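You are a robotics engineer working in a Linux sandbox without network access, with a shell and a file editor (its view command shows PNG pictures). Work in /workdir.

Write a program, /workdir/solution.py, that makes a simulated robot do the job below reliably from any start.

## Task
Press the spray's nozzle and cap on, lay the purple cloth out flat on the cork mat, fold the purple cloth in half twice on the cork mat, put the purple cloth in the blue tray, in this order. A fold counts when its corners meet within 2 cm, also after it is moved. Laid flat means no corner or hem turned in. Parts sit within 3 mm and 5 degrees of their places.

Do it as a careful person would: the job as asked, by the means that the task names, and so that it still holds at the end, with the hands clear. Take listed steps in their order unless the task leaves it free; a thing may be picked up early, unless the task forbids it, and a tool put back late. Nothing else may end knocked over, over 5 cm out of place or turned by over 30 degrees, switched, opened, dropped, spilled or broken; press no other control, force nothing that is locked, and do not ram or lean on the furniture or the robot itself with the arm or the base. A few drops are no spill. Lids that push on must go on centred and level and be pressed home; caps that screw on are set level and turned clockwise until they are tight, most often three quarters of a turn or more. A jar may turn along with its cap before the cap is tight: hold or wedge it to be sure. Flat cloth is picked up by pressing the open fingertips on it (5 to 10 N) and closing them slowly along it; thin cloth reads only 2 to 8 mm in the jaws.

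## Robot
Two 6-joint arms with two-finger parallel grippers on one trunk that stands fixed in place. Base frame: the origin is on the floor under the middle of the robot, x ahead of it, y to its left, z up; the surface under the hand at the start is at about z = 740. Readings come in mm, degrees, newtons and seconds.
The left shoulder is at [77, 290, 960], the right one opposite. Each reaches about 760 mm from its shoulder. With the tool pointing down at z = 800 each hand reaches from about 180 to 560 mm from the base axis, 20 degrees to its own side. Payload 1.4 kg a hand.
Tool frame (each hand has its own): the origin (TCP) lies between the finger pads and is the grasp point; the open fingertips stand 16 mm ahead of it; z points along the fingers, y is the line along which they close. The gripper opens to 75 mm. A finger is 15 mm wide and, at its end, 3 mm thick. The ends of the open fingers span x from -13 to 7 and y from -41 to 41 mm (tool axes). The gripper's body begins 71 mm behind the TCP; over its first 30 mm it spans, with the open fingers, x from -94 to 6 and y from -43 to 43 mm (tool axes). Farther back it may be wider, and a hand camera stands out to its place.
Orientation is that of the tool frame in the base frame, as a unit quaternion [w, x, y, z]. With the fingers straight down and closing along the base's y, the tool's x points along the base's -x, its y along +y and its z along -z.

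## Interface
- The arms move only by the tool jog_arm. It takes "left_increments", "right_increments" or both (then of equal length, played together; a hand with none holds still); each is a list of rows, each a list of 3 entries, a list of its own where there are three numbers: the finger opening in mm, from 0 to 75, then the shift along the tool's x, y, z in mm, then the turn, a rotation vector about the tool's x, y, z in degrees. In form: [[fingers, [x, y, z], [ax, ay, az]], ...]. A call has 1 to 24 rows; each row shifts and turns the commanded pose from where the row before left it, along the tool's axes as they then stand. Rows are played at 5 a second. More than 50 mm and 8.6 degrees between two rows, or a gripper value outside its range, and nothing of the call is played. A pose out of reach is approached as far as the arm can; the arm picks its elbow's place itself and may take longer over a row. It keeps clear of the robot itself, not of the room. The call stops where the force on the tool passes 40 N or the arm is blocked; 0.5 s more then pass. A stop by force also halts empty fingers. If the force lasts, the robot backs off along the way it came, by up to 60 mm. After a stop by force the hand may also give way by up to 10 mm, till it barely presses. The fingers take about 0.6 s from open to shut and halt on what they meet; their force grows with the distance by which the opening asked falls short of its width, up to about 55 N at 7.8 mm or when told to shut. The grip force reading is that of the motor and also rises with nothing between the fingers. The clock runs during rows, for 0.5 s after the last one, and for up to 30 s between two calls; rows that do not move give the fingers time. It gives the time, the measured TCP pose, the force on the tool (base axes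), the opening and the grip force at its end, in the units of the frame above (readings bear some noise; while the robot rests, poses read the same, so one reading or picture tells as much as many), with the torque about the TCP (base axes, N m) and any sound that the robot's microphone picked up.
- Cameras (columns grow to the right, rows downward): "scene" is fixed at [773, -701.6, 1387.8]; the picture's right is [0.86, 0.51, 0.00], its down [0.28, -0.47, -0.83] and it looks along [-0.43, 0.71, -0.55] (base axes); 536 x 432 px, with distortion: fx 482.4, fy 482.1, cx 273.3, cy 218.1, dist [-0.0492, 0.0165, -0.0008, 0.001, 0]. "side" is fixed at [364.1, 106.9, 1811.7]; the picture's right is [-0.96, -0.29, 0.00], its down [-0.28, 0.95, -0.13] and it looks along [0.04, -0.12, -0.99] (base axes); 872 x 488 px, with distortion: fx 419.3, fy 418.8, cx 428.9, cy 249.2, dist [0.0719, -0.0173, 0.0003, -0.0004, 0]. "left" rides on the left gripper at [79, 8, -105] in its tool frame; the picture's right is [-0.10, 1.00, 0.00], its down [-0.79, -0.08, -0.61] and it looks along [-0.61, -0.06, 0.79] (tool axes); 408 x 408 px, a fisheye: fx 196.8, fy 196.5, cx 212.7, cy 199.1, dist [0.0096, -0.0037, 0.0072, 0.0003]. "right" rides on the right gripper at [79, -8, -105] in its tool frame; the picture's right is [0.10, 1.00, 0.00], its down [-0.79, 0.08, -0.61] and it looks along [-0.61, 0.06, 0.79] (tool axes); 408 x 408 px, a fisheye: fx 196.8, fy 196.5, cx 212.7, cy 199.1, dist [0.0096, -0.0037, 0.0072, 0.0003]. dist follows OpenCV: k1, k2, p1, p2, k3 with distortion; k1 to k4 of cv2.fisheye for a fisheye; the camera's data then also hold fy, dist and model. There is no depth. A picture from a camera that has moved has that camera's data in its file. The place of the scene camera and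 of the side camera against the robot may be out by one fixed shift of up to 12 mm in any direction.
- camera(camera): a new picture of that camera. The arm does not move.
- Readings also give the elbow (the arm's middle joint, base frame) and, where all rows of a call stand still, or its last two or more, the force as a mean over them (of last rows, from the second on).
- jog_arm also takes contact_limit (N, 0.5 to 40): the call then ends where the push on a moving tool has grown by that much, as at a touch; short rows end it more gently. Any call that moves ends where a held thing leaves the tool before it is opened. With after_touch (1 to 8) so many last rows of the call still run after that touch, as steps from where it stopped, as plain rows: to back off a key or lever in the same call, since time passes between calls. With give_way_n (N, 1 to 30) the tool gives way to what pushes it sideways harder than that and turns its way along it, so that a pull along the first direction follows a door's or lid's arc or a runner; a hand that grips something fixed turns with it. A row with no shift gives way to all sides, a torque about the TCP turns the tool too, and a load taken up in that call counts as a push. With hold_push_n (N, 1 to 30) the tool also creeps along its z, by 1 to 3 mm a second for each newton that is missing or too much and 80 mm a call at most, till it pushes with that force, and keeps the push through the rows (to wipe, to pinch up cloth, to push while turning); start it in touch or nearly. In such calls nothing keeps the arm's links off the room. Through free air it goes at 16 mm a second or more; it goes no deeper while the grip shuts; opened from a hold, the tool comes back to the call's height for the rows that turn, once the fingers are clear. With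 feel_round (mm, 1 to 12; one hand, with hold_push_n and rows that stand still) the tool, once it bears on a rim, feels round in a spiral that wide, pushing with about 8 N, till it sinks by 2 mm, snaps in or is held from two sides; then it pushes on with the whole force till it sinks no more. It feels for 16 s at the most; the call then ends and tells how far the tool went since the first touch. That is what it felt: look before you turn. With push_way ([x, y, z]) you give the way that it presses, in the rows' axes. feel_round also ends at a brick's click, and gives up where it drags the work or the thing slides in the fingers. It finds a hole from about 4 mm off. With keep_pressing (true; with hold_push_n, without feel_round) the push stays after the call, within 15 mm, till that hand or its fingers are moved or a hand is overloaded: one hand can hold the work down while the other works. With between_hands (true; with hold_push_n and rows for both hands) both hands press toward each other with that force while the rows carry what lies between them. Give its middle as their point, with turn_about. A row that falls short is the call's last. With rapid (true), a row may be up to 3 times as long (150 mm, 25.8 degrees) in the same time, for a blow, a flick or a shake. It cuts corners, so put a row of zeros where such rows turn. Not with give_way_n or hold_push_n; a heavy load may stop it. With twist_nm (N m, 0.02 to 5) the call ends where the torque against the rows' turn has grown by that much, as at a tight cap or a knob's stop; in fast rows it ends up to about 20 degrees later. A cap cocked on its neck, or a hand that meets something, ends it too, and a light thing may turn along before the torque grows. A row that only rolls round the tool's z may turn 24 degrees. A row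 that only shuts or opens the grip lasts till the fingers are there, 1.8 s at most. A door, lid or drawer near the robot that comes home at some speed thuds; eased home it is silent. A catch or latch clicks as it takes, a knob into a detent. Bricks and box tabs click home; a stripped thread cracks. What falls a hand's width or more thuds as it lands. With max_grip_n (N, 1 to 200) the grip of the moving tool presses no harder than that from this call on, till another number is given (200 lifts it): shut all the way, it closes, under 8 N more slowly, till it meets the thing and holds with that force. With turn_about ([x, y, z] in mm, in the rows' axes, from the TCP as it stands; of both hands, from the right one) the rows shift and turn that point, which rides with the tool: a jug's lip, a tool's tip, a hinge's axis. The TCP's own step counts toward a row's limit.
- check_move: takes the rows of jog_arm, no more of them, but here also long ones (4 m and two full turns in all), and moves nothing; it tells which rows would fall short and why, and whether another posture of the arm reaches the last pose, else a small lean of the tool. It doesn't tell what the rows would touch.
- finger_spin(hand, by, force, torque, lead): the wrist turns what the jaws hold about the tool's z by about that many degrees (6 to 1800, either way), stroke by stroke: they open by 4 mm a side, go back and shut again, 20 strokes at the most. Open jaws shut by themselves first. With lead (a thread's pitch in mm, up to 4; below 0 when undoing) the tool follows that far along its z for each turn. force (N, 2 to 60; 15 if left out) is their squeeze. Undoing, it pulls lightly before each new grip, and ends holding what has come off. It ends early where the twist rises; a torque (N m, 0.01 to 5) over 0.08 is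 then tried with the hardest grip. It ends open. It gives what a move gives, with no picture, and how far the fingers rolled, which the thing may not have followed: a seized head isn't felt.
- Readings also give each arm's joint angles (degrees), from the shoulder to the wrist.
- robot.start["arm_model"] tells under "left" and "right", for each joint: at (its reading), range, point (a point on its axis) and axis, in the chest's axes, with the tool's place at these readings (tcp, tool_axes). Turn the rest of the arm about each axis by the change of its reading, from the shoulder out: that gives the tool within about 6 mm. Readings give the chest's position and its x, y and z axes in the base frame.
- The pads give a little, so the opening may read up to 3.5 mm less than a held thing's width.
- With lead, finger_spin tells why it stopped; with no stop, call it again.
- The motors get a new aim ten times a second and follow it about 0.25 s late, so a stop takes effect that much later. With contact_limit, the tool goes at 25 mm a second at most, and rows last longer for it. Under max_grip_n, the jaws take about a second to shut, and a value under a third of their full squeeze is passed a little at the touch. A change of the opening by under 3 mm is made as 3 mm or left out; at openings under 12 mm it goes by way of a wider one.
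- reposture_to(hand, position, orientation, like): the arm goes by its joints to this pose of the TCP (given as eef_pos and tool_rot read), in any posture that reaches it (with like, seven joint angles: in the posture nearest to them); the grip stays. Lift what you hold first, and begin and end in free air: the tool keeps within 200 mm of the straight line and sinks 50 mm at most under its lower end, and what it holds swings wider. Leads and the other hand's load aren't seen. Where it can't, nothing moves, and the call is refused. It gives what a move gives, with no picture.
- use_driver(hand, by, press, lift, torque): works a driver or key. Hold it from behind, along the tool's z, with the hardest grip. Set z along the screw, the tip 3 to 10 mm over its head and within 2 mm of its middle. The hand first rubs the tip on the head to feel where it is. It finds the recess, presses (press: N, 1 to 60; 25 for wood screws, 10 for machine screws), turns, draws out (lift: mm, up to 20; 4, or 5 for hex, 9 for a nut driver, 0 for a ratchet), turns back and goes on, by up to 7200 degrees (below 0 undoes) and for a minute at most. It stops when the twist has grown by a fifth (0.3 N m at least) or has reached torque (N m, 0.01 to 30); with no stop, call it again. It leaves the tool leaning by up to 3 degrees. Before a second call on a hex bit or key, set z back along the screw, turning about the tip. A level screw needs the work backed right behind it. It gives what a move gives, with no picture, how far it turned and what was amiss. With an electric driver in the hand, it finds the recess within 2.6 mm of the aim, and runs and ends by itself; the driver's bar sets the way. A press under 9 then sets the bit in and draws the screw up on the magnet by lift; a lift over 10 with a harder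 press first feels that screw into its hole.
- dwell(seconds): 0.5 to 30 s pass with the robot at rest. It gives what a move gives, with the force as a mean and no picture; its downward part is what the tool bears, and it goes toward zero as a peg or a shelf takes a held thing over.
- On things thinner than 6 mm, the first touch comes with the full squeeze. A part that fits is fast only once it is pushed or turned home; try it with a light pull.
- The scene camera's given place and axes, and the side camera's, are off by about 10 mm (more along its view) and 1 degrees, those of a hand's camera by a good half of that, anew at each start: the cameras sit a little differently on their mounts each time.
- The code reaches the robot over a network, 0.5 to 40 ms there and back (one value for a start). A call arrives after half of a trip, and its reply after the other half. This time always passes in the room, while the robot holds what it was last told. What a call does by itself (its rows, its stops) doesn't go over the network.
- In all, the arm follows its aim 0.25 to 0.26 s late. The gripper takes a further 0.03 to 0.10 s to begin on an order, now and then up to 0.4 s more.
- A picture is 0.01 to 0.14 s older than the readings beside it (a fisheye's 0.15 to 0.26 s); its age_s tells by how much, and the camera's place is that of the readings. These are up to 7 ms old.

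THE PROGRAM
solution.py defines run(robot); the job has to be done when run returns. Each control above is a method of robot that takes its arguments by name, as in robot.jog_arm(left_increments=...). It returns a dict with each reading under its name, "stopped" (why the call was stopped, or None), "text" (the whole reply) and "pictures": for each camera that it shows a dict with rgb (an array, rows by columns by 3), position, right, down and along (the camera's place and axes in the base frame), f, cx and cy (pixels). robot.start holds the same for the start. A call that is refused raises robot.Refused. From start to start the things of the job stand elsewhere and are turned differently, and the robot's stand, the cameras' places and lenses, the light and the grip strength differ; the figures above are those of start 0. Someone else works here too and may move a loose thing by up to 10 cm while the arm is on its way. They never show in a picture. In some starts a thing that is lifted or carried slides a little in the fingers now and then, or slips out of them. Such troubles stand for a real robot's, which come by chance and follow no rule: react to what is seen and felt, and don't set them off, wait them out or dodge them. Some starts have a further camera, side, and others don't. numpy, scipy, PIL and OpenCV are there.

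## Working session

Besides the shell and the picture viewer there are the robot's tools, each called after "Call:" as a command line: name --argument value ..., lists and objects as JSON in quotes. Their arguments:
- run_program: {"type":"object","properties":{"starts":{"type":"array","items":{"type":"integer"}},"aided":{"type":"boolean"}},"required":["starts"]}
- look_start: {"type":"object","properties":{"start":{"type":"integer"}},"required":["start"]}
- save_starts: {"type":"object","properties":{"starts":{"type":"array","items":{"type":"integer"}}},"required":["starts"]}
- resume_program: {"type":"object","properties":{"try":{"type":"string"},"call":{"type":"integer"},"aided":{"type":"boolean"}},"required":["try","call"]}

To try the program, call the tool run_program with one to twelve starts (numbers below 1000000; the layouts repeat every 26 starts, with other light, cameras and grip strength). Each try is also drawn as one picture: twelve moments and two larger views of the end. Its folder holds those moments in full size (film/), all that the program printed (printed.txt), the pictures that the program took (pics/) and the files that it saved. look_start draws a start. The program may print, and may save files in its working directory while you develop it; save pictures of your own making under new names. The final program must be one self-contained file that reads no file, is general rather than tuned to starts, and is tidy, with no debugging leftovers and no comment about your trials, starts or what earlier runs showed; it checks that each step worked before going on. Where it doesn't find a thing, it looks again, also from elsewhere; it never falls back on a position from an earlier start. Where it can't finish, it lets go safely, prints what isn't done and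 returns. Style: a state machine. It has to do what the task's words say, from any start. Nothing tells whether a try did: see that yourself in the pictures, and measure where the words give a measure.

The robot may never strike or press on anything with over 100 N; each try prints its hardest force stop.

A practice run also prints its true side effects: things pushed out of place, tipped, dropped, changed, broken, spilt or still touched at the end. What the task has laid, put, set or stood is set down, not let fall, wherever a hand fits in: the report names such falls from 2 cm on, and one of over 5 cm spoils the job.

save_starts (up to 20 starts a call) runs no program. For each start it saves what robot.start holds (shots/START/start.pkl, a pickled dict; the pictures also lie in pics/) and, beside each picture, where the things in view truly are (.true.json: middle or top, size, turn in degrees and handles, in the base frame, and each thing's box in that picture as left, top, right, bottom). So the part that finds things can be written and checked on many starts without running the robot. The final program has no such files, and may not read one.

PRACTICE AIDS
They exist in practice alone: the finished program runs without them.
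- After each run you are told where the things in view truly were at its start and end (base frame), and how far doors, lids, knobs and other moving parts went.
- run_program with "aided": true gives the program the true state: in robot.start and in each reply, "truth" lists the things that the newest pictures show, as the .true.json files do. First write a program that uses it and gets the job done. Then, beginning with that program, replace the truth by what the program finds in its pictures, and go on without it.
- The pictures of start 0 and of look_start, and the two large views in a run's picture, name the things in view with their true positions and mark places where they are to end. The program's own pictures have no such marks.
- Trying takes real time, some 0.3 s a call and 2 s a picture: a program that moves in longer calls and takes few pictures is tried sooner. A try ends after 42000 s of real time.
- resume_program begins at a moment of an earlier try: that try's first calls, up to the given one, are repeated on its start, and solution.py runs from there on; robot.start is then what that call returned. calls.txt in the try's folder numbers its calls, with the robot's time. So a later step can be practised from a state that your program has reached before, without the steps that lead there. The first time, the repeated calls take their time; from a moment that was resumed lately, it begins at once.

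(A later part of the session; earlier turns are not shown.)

```bash
cd /workdir && cat src/fold.py
```

```text
# ---------------------------------------------------------------- folding and stowing
# For a fold, corners are taken by their edges, led over an arc and laid on the other corners.

class Hold:
    """A corner of the cloth, from which one edge runs along a way and the other to a side.

    To take it, one finger pins the cloth at a depth and an inset while the other rakes the edge that lies across the way toward it.
    The hand's yaw is chosen so that it can afterwards come back by a turn."""

    OUTSIDE = 10.0

    def __init__(self, corner, way, side, depth, inset=14.0, turn=0.0):
        self.corner, self.way, self.side = corner, way, side
        self.depth, self.inset, self.turn = depth, inset, turn

    @classmethod
    def on(cls, quad, way, side, *place):
        """The hold at that corner of a quadrangle whose edges run nearest to a way and a side."""
        axis = np.abs(unit(quad.ways) @ way).argmax() % 2
        line = unit(quad.ways[axis] - quad.ways[axis + 2])
        way = line * np.sign(line @ way)
        side = np.cross(UP, way) * np.sign(np.cross(UP, way) @ side)
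        return cls(quad.corners[(quad.corners @ (way + side)).argmin()], way, side, *place)

    @property
    def pin(self):
        return self.corner + self.way * self.depth + self.side * self.inset

    def grid(self, onward, aside):
        """Points on the mat at distances from the corner; rows run along the way."""
        return at_height(self.corner, MAT_Z + 2.0) + onward[:, None, None] * self.way + aside[None, :, None] * self.side

    def sight(self, views, sideways=True, reach=70.0):
        """Put the corner where views show it, within reach of where it was taken to be."""
        steps = np.arange(-reach, reach + 20.0)
        grid = self.grid(steps, steps)
        cloth, ground = (np.max([view.sample(kind(view.image), grid) for view in views], axis=0) for kind in (purple, bare))
        patches = blobs(ndimage.binary_opening((cloth > 0.5) & (ground < 0.5), iterations=2), 400)
        if not patches:
            raise Failed("the cloth's corner is not to be seen")
        cells = np.argwhere(patches[0])
        tip, edges = cells[cells.sum(1).argmin()], []
        for axis in (0, 1):
            lines = np.arange(tip[1 - axis] + 6, min(tip[1 - axis] + 30, len(steps)))
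            edges.append(np.median(patches[0].argmax(axis)[lines]) if len(lines) else tip[axis])
        onward, aside = (tip + edges) / 2.0 + steps[0] - 0.5
        self.corner = self.corner + onward * self.way + aside * self.side * sideways
        tag(views[-1], 'corner'); log('   corner', ints([onward, aside]), at_corner(self))


def rake_postures(holds):
    """Postures with level jaws that close along the holds' ways."""
    tilts = np.arange(-35.0, 56.0, 2.5)
    options = {arm: np.vstack([tool_axes(np.full_like(tilts, heading(hold.way) + turn), tilts) for turn in (-90.0, 90.0)])
               for arm, hold in holds.items()}
    yaws = {arm: heading(-options[arm][..., 0]) for arm in holds}
    costs = {arm: np.tile((tilts - 12.0) ** 2 / 40.0, 2) + 0.2 * np.abs(wrap(yaws[arm] - outward(arm, hold.pin)))
             + 1000.0 * (np.abs(wrap(yaws[arm] - hold.turn + arm.kin.sign * 25.0)) > 105.0) for arm, hold in holds.items()}
    spots = {arm: hold.pin - hold.way * hold.depth * 0.7 for arm, hold in holds.items()}
    return spots, *best_postures(spots, options, costs, (0.0, 60.0))


def rake(rig, holds, postures, dip, push, clear=14.0, lead=2.0):
    """Press the fingertips down, the raking one a dip lower, and shut the jaws toward the pins.

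    The hand leads against the finger's friction, and presses less as the jaws come together."""
    def pose(arm, opening, height, ahead=0.0, share=1.0):
        way = holds[arm].way
        axes = from_rotvec(np.cross(way, UP) * np.degrees(share * dip / max(opening, 16.0))) @ postures[arm]
        return tip_pose(holds[arm].pin + way * (ahead - opening / 2.0) + UP * (height - dip / 2.0), axes)

    def command(arm, goal, force):
        give = arm.kin.deflection(arm.q, arm.LINK_GIVE + arm.MOTOR_GIVE) * -force
        (point, axes), (aim, aim_axes) = hovers[arm], arm.aimed
        return goal[0] + aim - point + give[:3], from_rotvec(give[3:]) @ aim_axes @ axes.T @ goal[1]

    first = max(hold.depth + hold.OUTSIDE for hold in holds.values())
    hovers = {arm: pose(arm, first, clear) for arm in holds}
    rig.play({arm: path(arm.aimed, hovers[arm], 15.0) + [None] for arm in holds}, dict.fromkeys(holds, [first]))
    for _ in range(2):
        settle(rig, hovers)
    rows = [(first, height, 0.0, 1.0, push * share) for height, share in zip([7.0] + [2.0] * 5, (0.0, 0.0, 0.5, 1.0, 1.0, 1.0))]
    for k, opening in enumerate(np.linspace(first, SHUT, 10)[1:]):
        share = np.interp(opening, (4.0, 16.0), (0.25, 1.0))
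        rows.append((opening, 2.0, lead * min(k + 1, 3) * share, share, push * share))
    rows += rows[-1:] * 3
    poses, done = {arm: [command(arm, pose(arm, *row[:4]), row[4]) for row in rows] for arm in holds}, 0
    while done < len(rows):
        done += slip_row(rig.play({arm: poses[arm][done:] for arm in holds}, dict.fromkeys(holds, [row[0] for row in rows[done:]]),
                                  exact=True, max_grip_n=200.0)) or len(rows)
    log('   rake', [(arm.side[0], h.depth, yt(postures[arm]), ints(rot(2, -heading(h.way)) @ (tip_of(arm.pose) - h.pin)), arm.width, round(arm.force[2])) for arm, h in holds.items()])


def take(rig, seen, holds, layers=1):
    """Look at corners from close by, take them and lift them a little. A hand that gets nothing tries again, farther in."""
    empty = holds
    for views in (seen.views, [], []):
        spots, postures, cost = rake_postures(empty)
        if cost > 1000.0:
            raise Failed("the cloth's corners are out of reach")
        for arm, view in hover(rig, seen, spots, postures).items():
            holds[arm].sight(views + [view], bool(views), 28.0 if views else 45.0)
        rake(rig, empty, postures, (1.3, PAR['dip2'])[layers - 1], PAR['pushes'][layers - 1], lead=PAR['leads'][layers - 1])
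        rig.play({arm: path(arm.pose, (arm.point + UP * 14.0 + hold.way * PAR['slack'][layers - 1], arm.axes)) for arm, hold in empty.items()})
        held('taken', holds)
        empty = {arm: hold for arm, hold in holds.items() if arm not in holding(rig)}
        if not empty:
            return
        for arm, hold in empty.items():
            arm.fingers(30.0, 3)
            hold.depth += 4.0
    raise Failed("the fingers did not get the cloth")


def let_fall(rig, ways, opening, heights=(0.0, 0.0), sweep=0.0):
    """Open the jaws forward along ways, level them, and sweep on, so that the rear finger lays the held edges over.

    The heights, over the mat, are that of the sweep and the least for the front finger."""
    plans = {}
    for arm, way in ways.items():
        start, first = tip_of(arm.aimed), arm.aimed[1]
        front = first[:, 1] * np.sign(first[:, 1] @ way)
        lean = -np.degrees(np.arcsin(front[2]))
        rows = [(width, 0.0, 0.0) for width in np.linspace(SHUT, opening, 5)[1:]] + [(opening, share, 0.0) for share in (0.25, 0.5, 0.75, 1.0)]
        rows += [(opening, 1.0, onward) for onward in np.linspace(0.0, sweep, 7)[1:]] * (sweep > 0.0)
        plans[arm] = []
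        for width, share, onward in rows:
            turn = leaning(np.eye(3), way, -share * np.clip(lean, 0.0, 33.0))
            reach = turn @ front * width
            rear = max(start[2] + share * (MAT_Z + heights[0] - start[2]) * (sweep > 0.0), MAT_Z + heights[1] - reach[2])
            plans[arm].append(tip_pose(at_height(start, rear) + way * onward + reach / 2.0, turn @ first))
    rig.play(plans, dict.fromkeys(ways, [row[0] for row in rows]))
    rise(rig, list(ways), UP * 50.0)


def put_back(rig, arm, hold):
    """Lay a corner down where it was taken."""
    rig.play({arm: path(arm.aimed, tip_pose(hold.pin + UP * 10.0, arm.aimed[1]), 12.0)})
    let_fall(rig, {arm: -hold.way}, 24.0)
    lying('put', {arm: hold})


def take_pair(rig, seen, hold):
    """Take two corners that lie on each other with the right hand. The left hand's camera shows if the lower one stays behind."""
    arm = rig.right
    for _ in range(3):
        take(rig, seen, {arm: hold}, 2)
        rise(rig, [arm], UP * 30.0 + hold.way * PAR['slack'][2])
        glide(rig, {rig.left: (hold.corner + vec(-60.0, 200.0, 190.0), tool_axes(-50.0, 15.0))})
        view, spots = rig.left.glimpse(), hold.grid(np.arange(14.0, 36.0), np.arange(6.0, 26.0))
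        cloth, ground = (np.mean(view.sample(kind(view.image), spots) > 0.5) for kind in (purple, bare))
        lying('far', {arm: Hold.on(Quad(seen), -hold.way, hold.side, 0.)}, False); tag(view, 'under'); log('   under', round(float(cloth), 2), round(float(ground), 2)); held('lifted', {arm: hold})
        if arm in holding(rig) and ground >= cloth:
            return
        put_back(rig, arm, hold)
        hold.depth += PAR['more2']
    raise Failed("the fingers did not get both layers")


def leaning(axes, way, degrees):
    """A posture leaned so that the hand's body leads along a way."""
    return from_rotvec(np.cross(UP, way) * degrees) @ axes


def fold_away(rig, holds, goals, pull):
    """Draw the cloth nearer by its held near corners, and lay these on the far ones."""
    def go(starts, ends, stages, step=16.0):
        """Stages are shares of the ways from starts to ends, heights and leans."""
        carry(rig, {arm: [starts[arm] + (ends[arm] - starts[arm]) * share + UP * height for share, height, _ in stages] for arm in holds},
              {arm: [leaning(postures[arm], -back, lean) for *_, lean in stages] for arm in holds}, step)

    def ends():
        return {arm: goal.pin - goal.way * PAR['overs'][0] - goal.side * PAR['out1'] * (arm is rig.left) for arm, goal in goals.items()}

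    postures = {arm: tool_axes(heading(-arm.axes[:, 0]), 12.0) for arm in holds}
    first = {arm: at_height(tip_of(arm.pose), MAT_Z) for arm in holds}
    back = -sum(hold.way for hold in holds.values()) / 2.0
    level = np.clip(min(point[0] for point in first.values()) - 235.0, 0.0, pull)
    starts, top = {arm: point + back * level for arm, point in first.items()}, max(22.0, np.sqrt((pull - level) * 330.0))
    go(first, starts, [(0.03, 22.0, 0.0), (0.35, 22.0, 0.0), (0.7, 22.0, 0.0), (1.0, 22.0, 0.0), (1.0, top, 0.0)], 14.0)
    for goal in goals.values():
        goal.corner = goal.corner + back * max(pull - 15.0, 0.0)
    held('pulled', holds); lying('far', goals, False)
    go(starts, ends(), [(0.04, max(35.0, top), 0.0), (0.2, max(70.0, top), 0.0), (0.42, max(115.0, top), 0.0), (0.6, 98.0, 0.0), (0.74, 70.0, 0.0)])
    for arm, goal in goals.items():
        goal.sight([arm.glimpse()])
    height, lean = PAR['hx'], PAR['lean1']
    go(starts, ends(), [(0.9, height + 22.0, lean), (1.0, height, lean)], 10.0)
    settle(rig, {arm: tip_pose(end + UP * height, arm.aimed[1]) for arm, end in ends().items()})
    lying('down', goals, False)
    let_fall(rig, {arm: -goal.way for arm, goal in goals.items()}, *PAR['fall1'])
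    lying('laid', goals)


def fold_across(rig, hold, goal):
    """Lay the held end of the once folded cloth on its other end.

    The hand swings low and wide about the loose end of the new crease, so that the rest of the flap rolls over after it.
    A stage is the hand's bearing from there, its height, its distance against that at the start, and its turn, lean and added tilt."""
    arm = rig.right
    start, end = at_height(tip_of(arm.pose), MAT_Z), goal.pin - goal.way * PAR['overs'][1] - goal.side * PAR['out2']
    first, middle = np.degrees(np.arcsin(-arm.axes[2, 0])), (start + end) / 2.0
    leans = np.arange(PAR['lean2'], -11.0, -5.0)
    last = np.array([leaning(tool_axes(heading(hold.way) + 90.0, first - 15.0), hold.way, lean) for lean in leans])
    most = leans[(strain(arm, *tip_pose(end + UP * 14.0, last)) + np.arange(len(leans)) * 10.0).argmin()]
    log('   lean', most)
    for stages in PAR['arc2']:
        points, postures = [], []
        for bearing, height, share, turn, lean, tilt in stages:
            level = np.sqrt(share ** 2 - (max(height - 14.0, 0.0) / norm(start - middle)) ** 2)
            points.append(middle + rot(2, bearing) @ (start - middle) * level + UP * height)
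            postures.append(rot(2, turn) @ leaning(tool_axes(heading(hold.way) + 90.0, first + tilt), hold.way, min(lean, most)))
        carry(rig, {arm: points}, {arm: postures}, 13.0)
        both('arc', arm, hold, goal, postures[-1])
    settle(rig, {arm: tip_pose(points[-1], arm.aimed[1])})
    lying('down', {arm: goal}, False)
    let_fall(rig, {arm: hold.way}, *PAR['fall2'])
    lying('laid', {arm: goal})


def over_tray(rig, sights):
    """Views by the left hand's camera from places (x, y from the mat's middle) and yaws, one after the other."""
    for x, y, yaw in sights:
        pose = vec(min(rig.mat.centre[0], 500.0) + x, rig.mat.centre[1] + y, 1000.0), tool_axes(yaw, 35.0)
        glide(rig, {rig.left: pose, rig.right: home(rig.right)}, {rig.left: [OPEN]})
        yield rig.left.look()


def find_tray(rig):
    """Place the tray by the left hand's camera and the fixed ones, from as many places as it takes."""
    views = [view for view in map(rig.look, rig.fixed) if view.placed]
    for view in over_tray(rig, [(0.0, 260.0, 15.0), (-60.0, 300.0, 0.0), (20.0, 150.0, 40.0)]):
        views.append(view)
        tray = Tray.find([view], rig.mat) or Tray.find(views, rig.mat)
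        if tray is not None:
            return tray
    raise Failed("the tray is not to be seen")


def take_apex(rig, seen, arm):
    """Take the twice folded cloth by the corner where its creases meet. Returns the way that this corner points."""
    corner, inside, outside = Hold.on(Quad(seen), along(0.0), along(-90.0), 0.0), 24.0, 16.0
    way = -unit(corner.way + corner.side)
    apex = seen.points[(seen.points @ way).argmax()]
    _, postures, cost = rake_postures({arm: Hold(apex, -way, corner.side, inside, 0.0, 70.0)})
    if cost > 1000.0:
        raise Failed("the folded cloth is out of reach")
    tips = {arm: apex - way * (inside - outside) / 2.0}
    hover(rig, seen, tips, postures)
    lower(rig, tips, postures, inside + outside, 26.0, 2)
    stack('before', arm)
    stroke(rig, {arm: -way * ((inside + outside) / 2.0 + PAR['lead3'])}, (inside + outside, SHUT), 8.0)
    check_grip(rig, [arm], inside + outside)
    stack('rake', arm)
    return way


def tow(rig, arm, way):
    """Draw the folded cloth by its apex over the tray's rim, and lay it down inside.

    It trails in line with its diagonal, so that no layer is pulled askew. The hand turns with it."""
    lane = np.degrees(np.arccos(np.clip((745.0 - rig.tray.centre[0]) / 80.0, 0.14, 0.53)))
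    start, end = at_height(tip_of(arm.aimed), MAT_Z), at_height(rig.tray.centre, MAT_Z) + along(lane) * 80.0
    rim, t = end - along(lane) * 200.0, np.linspace(0.0, 1.0, 60)[:, None]
    guides = start + along(heading(way) - 40.0) * 110.0, rim - along(lane - 25.0) * 80.0
    track = (1 - t) ** 3 * start + 3 * t * (1 - t) ** 2 * guides[0] + 3 * t ** 2 * (1 - t) * guides[1] + t ** 3 * rim
    track = np.vstack([track, rim + (end - rim) * t[1:]])
    steps, turns = np.diff(track, axis=0), [heading(way)]
    for step in steps:
        turns.append(turns[-1] + np.degrees(np.cross(along(turns[-1]), step)[2] / 125.0))
    to_go = np.r_[np.cumsum(norm(steps)[::-1])[::-1], 0.0]
    marks = np.r_[np.linspace(to_go[0], 200.0, 9)[1:], 150.0, 100.0, 58.0, 22.0, 0.0]
    picks = np.abs(to_go[:, None] - marks).argmin(0)
    heights = np.interp(marks, [0.0, 22.0, 58.0, 110.0, 270.0, 380.0], [14.0, 30.0, 46.0, 56.0, 56.0, 22.0])
    heights = np.minimum(heights, 22.0 + 0.4 * (to_go[0] - marks))
    points = [at_height(track[k], MAT_Z + height) for k, height in zip(picks, heights)]
    wishes = [tool_axes(turns[k] - 90.0, np.clip((norm((point - arm.kin.base)[:2]) - 470.0) / 4.2, 12.0, 52.0))
              for point, k in zip(points, picks)]
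    log('   turns', ints(lane), ints(np.array(turns)[picks]), ints(points))
    for part in (slice(0, 5), slice(5, 10), slice(10, 13)):
        carry(rig, {arm: points[part]}, {arm: wishes[part]}, 14.0)
        stack('tow', arm, wishes[part][-1])
    let_fall(rig, {arm: along(lane)}, *PAR['fall3'])
    stack('free', arm)
```

```bash
cd /workdir && cat src/job.py src/main.py
```

```text
# ---------------------------------------------------------------- the job

class Job:
    """The state machine. Each state does one step, checks it and returns the next state."""

    # Places over the mat's middle (x, y outward, z) and postures (yaw, tilt, lean) from which a hand sees the mat.
    SIGHTS = [(-80, 250, 250, -20, 0, 0), (-20, 150, 200, -60, 15, 0), (40, 130, 185, 20, 25, 10), (-60, 110, 130, -90, -15, 10),
              (-60, 120, 230, 40, -10, -15), (60, 200, 220, -30, 35, 0), (-110, 170, 185, -30, 10, -20)]
    # Places (x, y from the mat's middle) and postures (yaw, tilt) from which the right hand sees the spray's parts.
    LOOKOUTS = [(-150, -230, -15, 0), (-40, -330, 35, 20), (0, -150, -45, 20), (60, -200, -10, 35), (-100, -100, 0, 10),
                (-100, -380, 60, -5), (-140, -140, -70, -15)]

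    def __init__(self, robot):
        self.rig = Rig(robot)
        self.left, self.right = self.rig.arms
        self.loose = [Nozzle, Cap]
        self.bottle = self.part = self.seen = self.hold = self.goal = None
        self.held_last, self.areas = [], []
        self.visits, self.recheck = {}, self.locate_tray

    def count(self, name, most):
        """Count one more go at something, and give up if there have been too many."""
        self.visits[name] = self.visits.get(name, 0) + 1
        if self.visits[name] > most:
            raise GiveUp(f"{name} did not work in {most} goes")
        return self.visits[name]

    def calibrate(self):
        """Find the mat, and fit both arms' models and the fixed cameras to it."""
        rig = self.rig
        self.count("finding the mat", 3)
        rig.mat = Mat.find([View(rig.picture(name)) for name in rig.fixed])
        if rig.mat is None:
            raise Failed("the mat is not to be seen")
        middle = vec(np.clip(rig.mat.centre[0], 420.0, 470.0), *rig.mat.centre[1:])
        glide(rig, {arm: home(arm) for arm in rig.arms}, {arm: [OPEN] for arm in rig.arms})
        for arm in rig.arms:
            side = arm.kin.sign
            for x, y, z, yaw, tilt, lean in self.SIGHTS:
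                pose = middle + vec(x, side * y, z), tool_axes(side * yaw, tilt, side * lean)
                if arm.margin(*pose) > 2.0:
                    glide(rig, {arm: pose})
                    arm.look()
            glide(rig, {arm: home(arm)})
            if len(arm.model.poses) < 4:
                raise Failed(f"the {arm.side} hand's camera does not show the mat")
        return self.find_parts

    def find_parts(self):
        """Look over the bench for the bottle and the loose parts."""
        rig, arm, kind = self.rig, self.right, self.loose[0]
        go = self.count(f"putting the {kind.name} on", 9)
        views = [rig.look("scene")]
        views = views if rig.fixed["scene"] is not None else []
        wanted = [each for each in (Cap, Bottle, Nozzle) if each in self.loose + [Bottle] and not isinstance(arm.held, each)]
        rig.posts = {}
        for x, y, yaw, tilt in self.LOOKOUTS:
            pose = vec(max(min(rig.mat.centre[0], 500.0) + x, 290.0), rig.mat.centre[1] + y, 985.0), tool_axes(yaw, tilt)
            if strain(arm, *pose) < 1000.0:
                glide(rig, {arm: pose}, None if arm.held else {arm: [OPEN]})
                views.append(arm.look())
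            if len(views) > 3:
                found = {}
                for each in wanted:
                    found[each] = each.find(views, rig.mat, [part for part in found.values() if part])
                if all(found.values()):
                    break
        st('found', 'bottle', 'nozzle', 'cap')
        rig.posts = {part.name: part.post for part in found.values() if part}
        if found[Bottle] is None:
            raise Failed("the bottle is not to be seen standing on the bench")
        self.bottle, self.part = found[Bottle], found.get(kind)
        self.bottle.orient(views)
        return self.push_part if arm.held else self.inspect_part if self.part else self.check_part

    def inspect_part(self):
        """See from close by how the part rests."""
        arm, part, views = self.right, self.part, []
        out = outward(arm, part.centre)
        for turn in (-35.0, 35.0, None, 90.0, -90.0):
            turn = wrap(2.0 * (heading(self.part.axis) - out)) / 2.0 if turn is None else turn
            views.append(peek(arm, part.centre, out + turn))
            if len(views) > 1:
                self.part = type(part).rested(views, self.rig.mat, part.centre, (3.5, 1.5, 0.5, 0.2))
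                log('   inspect', self.part.centre, self.part.axis, [round(self.part.agreement(view), 2) for view in views])
                st('seen', part.name)
                if max(self.part.agreement(view) for view in views[-2:]) < 0.6:
                    raise Failed(f"the {part.name} is not where it was seen")
                if self.part.orient(views):
                    self.rig.posts[part.name] = self.part.post
                    return self.take_part if self.part.axis[2] < -0.7 else self.turn_part
        raise Failed(f"the {part.name}'s open end is not to be seen")

    def turn_part(self):
        self.count(f"standing the {self.part.name} up", 8)
        self.part = turn_over(self.right, self.part)
        return self.inspect_part

    def take_part(self):
        """Pick the standing part up with a tilt of the hand that also suits the push."""
        arm, part = self.right, self.part
        picks = grasp_poses(arm, part, FINE)[1] + 0.1 * np.abs(wrap(FINE_YAWS - outward(arm, part.centre)))
        puts = pressing_costs(arm, self.bottle, part.seat + part.hold, FINE)
        costs = picks + puts.reshape(-1, 72).min(1).repeat(72) + np.abs(FINE_TILTS - 10.0)
        log('   take', yt(FINE[costs.argmin()]), costs.min(), picks[costs.argmin()])
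        awkward = costs.min() > puts.min() + 100.0 or FINE_TILTS[costs.argmin()] > max(FINE_TILTS[puts.argmin()], 10.0) + 6.0
        if awkward and norm(part.centre - free_spot(self.rig, part)) > 80.0:
            self.count(f"fetching the {part.name}", 4)
            grasp(arm, part, FINE[(picks + np.abs(FINE_TILTS - 10.0)).argmin()])
            self.part = type(part)(put_aside(arm) + UP * part.height)
            return self.inspect_part
        grasp(arm, part, FINE[costs.argmin()])
        return self.push_part

    def push_part(self):
        if not push_on(self.right, self.bottle):
            put_aside(self.right)
            raise Failed("the part did not go on the bottle")
        let_go(self.right)
        return self.check_part

    def check_part(self):
        """Measure how high the part sits on the bottle."""
        arm, bottle, kind = self.right, self.bottle, self.loose[0]
        views = [peek(arm, bottle.foot + UP * 80.0, outward(arm, bottle.centre) + turn) for turn in (55.0, -55.0)]
        bottle.fit(views, (3.0, 1.0, 0.3, 0.1))
        self.rig.posts["bottle"] = bottle.post
        seat = bottle.foot + UP * (kind.seat + kind.length / 2)
        part = kind(seat + UP * 8.0, -UP).fit(views, (3.5, 1.0, 0.3, 0.1), [UP])
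        proud = part.centre[2] - seat[2]
        log('RESULT', kind.name, part.centre - seat, [round(each.agreement(view), 2) for view in views for each in (part, bottle)])
        st('end', kind.name, 'bottle')
        if max(part.agreement(view) for view in views) < 0.45:
            raise Failed(f"the {kind.name} is not on the bottle")
        if proud > 1.8 and self.count(f"pressing the {kind.name} home", 99) <= 3:
            press_home(arm, bottle, kind)
            return self.check_part
        if proud > 3.0:
            raise GiveUp(f"the {kind.name} sits {proud:.0f} mm too high")
        self.loose.pop(0)
        return self.find_parts if self.loose else self.locate_tray

    def locate_tray(self):
        self.count("finding the tray", 4)
        self.rig.tray = find_tray(self.rig)
        return self.look_at_cloth

    def shun_bottle(self, margin):
        place, radius, top = self.bottle.post
        self.rig.posts = {"bottle": (place, radius + margin, top + margin / 2.0 - Cap.length),
                          "cap": (place, Cap.radius + margin, top + margin / 2.0)}

    def on_mat(self, points):
        return (np.abs(self.rig.mat.local(points)) < MAT_HALF + 2.0).all()

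    def near_holds(self, quad):
        return {arm: Hold.on(quad, along(0.0), along(-90.0 * arm.kin.sign), PAR['depth1']) for arm in self.rig.arms}

    def look_at_cloth(self):
        """Tell from the cloth's outline whether it lies flat on the mat, or else how to open it further."""
        self.count("laying the cloth flat", 70)
        self.recheck = self.look_at_cloth
        self.shun_bottle(22.0)
        seen = self.seen = survey(self.rig)
        quad = Quad(seen)
        show(seen, quad, 'look')
        leeway = min(sum(area > 0.9 for area in self.areas), 3)
        straight = quad.sides.min() > SIDE - 20.0 - leeway and max(quad.gaps.max(), quad.wobble) < 13.5 + leeway / 2.0
        if straight and seen.area > 0.928 - 0.003 * leeway and self.on_mat(quad.corners) and rake_postures(self.near_holds(quad))[2] < 1000.0:
            self.held_last, self.areas = [], []
            return self.fold_first
        self.areas.append(seen.area)
        stuck = len(self.areas) > 4 and max(self.areas[-4:]) < min(max(self.areas[:-4]) + 0.03, 0.88)
        away = np.abs(self.rig.mat.local(seen.centre)).max() > 170.0
        return self.fetch_cloth if stuck or away else self.spread_cloth

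    def fetch_cloth(self):
        """Bring the cloth to the mat with one hand, which also shakes its folds out."""
        self.held_last, self.areas = [], []
        fetch(self.rig, self.seen, sorted(self.seen.corners, key=lambda corner: norm(corner.point - self.rig.mat.centre) + corner.angle))
        return self.look_at_cloth

    def spread_cloth(self):
        """Spread the cloth from two corners. While it stays doubled, pinch farther in, which takes the upper layer alone."""
        doubled = len(self.areas) > 1 and self.areas[-1] < min(self.areas[-2] + 0.05, 0.72)
        draw('spread')
        if doubled:
            return self.spread_from(self.seen.corners, 46.0, 44.0)
        return self.spread_from(self.seen.corners, *((20.0, 36.0) if self.seen.area > 0.66 else (26.0, 44.0)), self.seen.area > PAR['rakefrom'])

    def spread_from(self, corners, depth, opening, by_edges=False):
        rig = self.rig
        grips = choose_grips(rig, self.seen, corners, self.held_last, depth, by_edges)
        if grips is None:
            return self.fetch_cloth
        unlike, tips, postures, holds = grips
        mark(tips, unlike, holds)
        self.held_last = list(tips.values())
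        if holds:
            self.held_last = spread_by_edges(rig, self.seen, holds)
        else:
            self.held_last = spread_by_pinches(rig, self.seen, tips, postures, opening)
        return self.look_at_cloth

    def fold_first(self):
        """Fold the near edge onto the far one, and leave the strip at the near side of the mat."""
        rig, quad = self.rig, Quad(self.seen)
        self.count("folding the cloth", 14)
        before(); draw('fold1')
        self.shun_bottle(8.0)
        holds = self.near_holds(quad)
        take(rig, self.seen, holds)
        goals = {arm: Hold.on(quad, along(180.0), hold.side, hold.depth) for arm, hold in holds.items()}
        fold_away(rig, holds, goals, max(quad.corners[:, 0].max() - strip_edge(rig), 0.0))
        return self.check_first

    def check_first(self):
        """Where one half juts out beyond the other, the outline is wider or longer than half the cloth."""
        self.recheck = self.check_first
        self.seen = survey(self.rig)
        quad = Quad(self.seen)
        show(self.seen, quad, 'fold1')
        short, long = np.sort(quad.sides).reshape(2, 2)
        if not (self.on_mat(quad.corners) and 135.0 < short[0] and short[1] < PAR['short'] and SIDE - 14.0 < long[0] and long[1] < SIDE + PAR['long']):
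            return self.start_over("the first fold's corners do not meet", self.open_strip)
        return self.take_end

    def open_strip(self):
        """Spread the once folded cloth from the corners of its upper half."""
        return self.spread_from([corner for corner in self.seen.corners if corner.point[0] > self.seen.centre[0]], 36.0, 44.0)

    def open_square(self):
        """Shake the twice folded cloth out from the loose corner of its top layer."""
        loose = along(-45.0 if self.on_mat(self.seen.centre) else -110.0)
        fetch(self.rig, self.seen, sorted(self.seen.corners, key=lambda corner: -corner.point @ loose), 42.0)
        return self.look_at_cloth

    def take_end(self):
        """Take the strip's left end by its loose corners."""
        draw('fold2')
        self.hold, self.goal = (Hold.on(Quad(self.seen), along(way), along(180.0), PAR['depth2'], PAR['inset2']) for way in (-90.0, 90.0))
        self.goal.sight(self.seen.views)
        take_pair(self.rig, self.seen, self.hold)
        self.goal.depth = self.hold.depth
        return self.fold_second

    def fold_second(self):
        """Fold the strip's left end onto its right one."""
        fold_across(self.rig, self.hold, self.goal)
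        return self.check_second

    def neat(self, quad):
        """Whether an outline is that of four layers with their corners together."""
        return 128.0 < quad.sides.min() and quad.sides.max() < PAR['quarter']

    def check_second(self):
        self.recheck = self.check_second
        self.seen = survey(self.rig)
        quad = Quad(self.seen)
        show(self.seen, quad, 'fold2')
        if not (self.on_mat(quad.corners) and self.neat(quad)):
            return self.start_over("the second fold's corners do not meet", self.open_square)
        return self.stow_cloth

    def stow_cloth(self):
        rig = self.rig
        self.count("putting the cloth in the tray", 10)
        rig.tray = find_tray(rig)
        draw('stow')
        way = take_apex(rig, self.seen, self.left)
        self.recheck = self.look_at_cloth
        tow(rig, self.left, way)
        return self.check_tray

    def check_tray(self):
        """See that the cloth lies inside the tray and is still folded."""
        rig = self.rig
        self.recheck = self.check_tray
        views = list(over_tray(rig, [(30.0, 230.0, 25.0), (20.0, 370.0, -10.0)]))
        seen = outline_in(views, self.seen.plan, Tray.FLOOR + 3.0)
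        if seen is None:
            return self.start_over("the cloth is not in the tray", self.look_at_cloth)
        self.seen = seen
        quad = Quad(seen)
        show(seen, quad, 'tray')
        if np.abs(rig.tray.local(seen.points)).max() > Tray.HALF + 4.0 or not self.neat(quad):
            return self.start_over("the cloth does not lie folded in the tray", self.open_square)
        return self.finish

    def start_over(self, reason, state):
        print(f"{reason}: laying it out again")
        self.held_last, self.areas, self.recheck = [], [], self.look_at_cloth
        return state

    def finish(self):
        glide(self.rig, {arm: home(arm) for arm in self.rig.arms})
        print("The nozzle and the cap are on, and the cloth lies in the tray, folded twice.")

    def recover(self):
        """Get the hands clear after a step that did not work, and start again from what is to be seen."""
        rig = self.rig
        if rig.mat is None:
            return self.calibrate
        if not self.loose:
            self.put_cloth_down()
        for arm in rig.arms:
            if arm.held is None and arm.width < 30.0:
                arm.fingers(arm.width + 20.0, 3)
            if arm.point[2] < 940.0:
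                arm.move(at_height(arm.point, min(arm.point[2] + 100.0, 950.0)), arm.axes, step=15.0)
        return self.find_parts if self.loose else self.recheck

    def put_cloth_down(self):
        """Lay down a cloth that is still held."""
        arms = holding(self.rig)
        if len(arms) == 2:
            self.rig.play({arm: path(arm.aimed, tip_pose(at_height(tip_of(arm.aimed), MAT_Z + 25.0), arm.aimed[1]), 20.0) for arm in arms})
            release(self.rig, arms)
        elif arms:
            other = self.left if arms[0] is self.right else self.right
            glide(self.rig, {other: home(other)}, {other: [OPEN]})
            drape(self.rig, arms[0])

    def stand_down(self, reason):
        """Let go of everything safely and tell what is left undone."""
        try:
            if self.right.held is not None:
                put_aside(self.right)
            self.recover()
        except (Failed, self.rig.robot.Refused) as trouble:
            print(f"The hands could not be got clear: {trouble}")
        undone = [f"the {kind.name} is not on" for kind in self.loose] + ["the cloth does not lie folded twice in the tray"]
        print(f"Not done: {', '.join(undone)} ({reason}).")


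def run(robot):
    job = Job(robot)
    state = job.calibrate
    try:
        while state is not None:
            try:
                state = state()
            except (Failed, robot.Refused) as trouble:
                print(f"{state.__name__}: {trouble}")
                job.count("recovering", 60)
                state = job.recover
    except GiveUp as reason:
        job.stand_down(reason)
```

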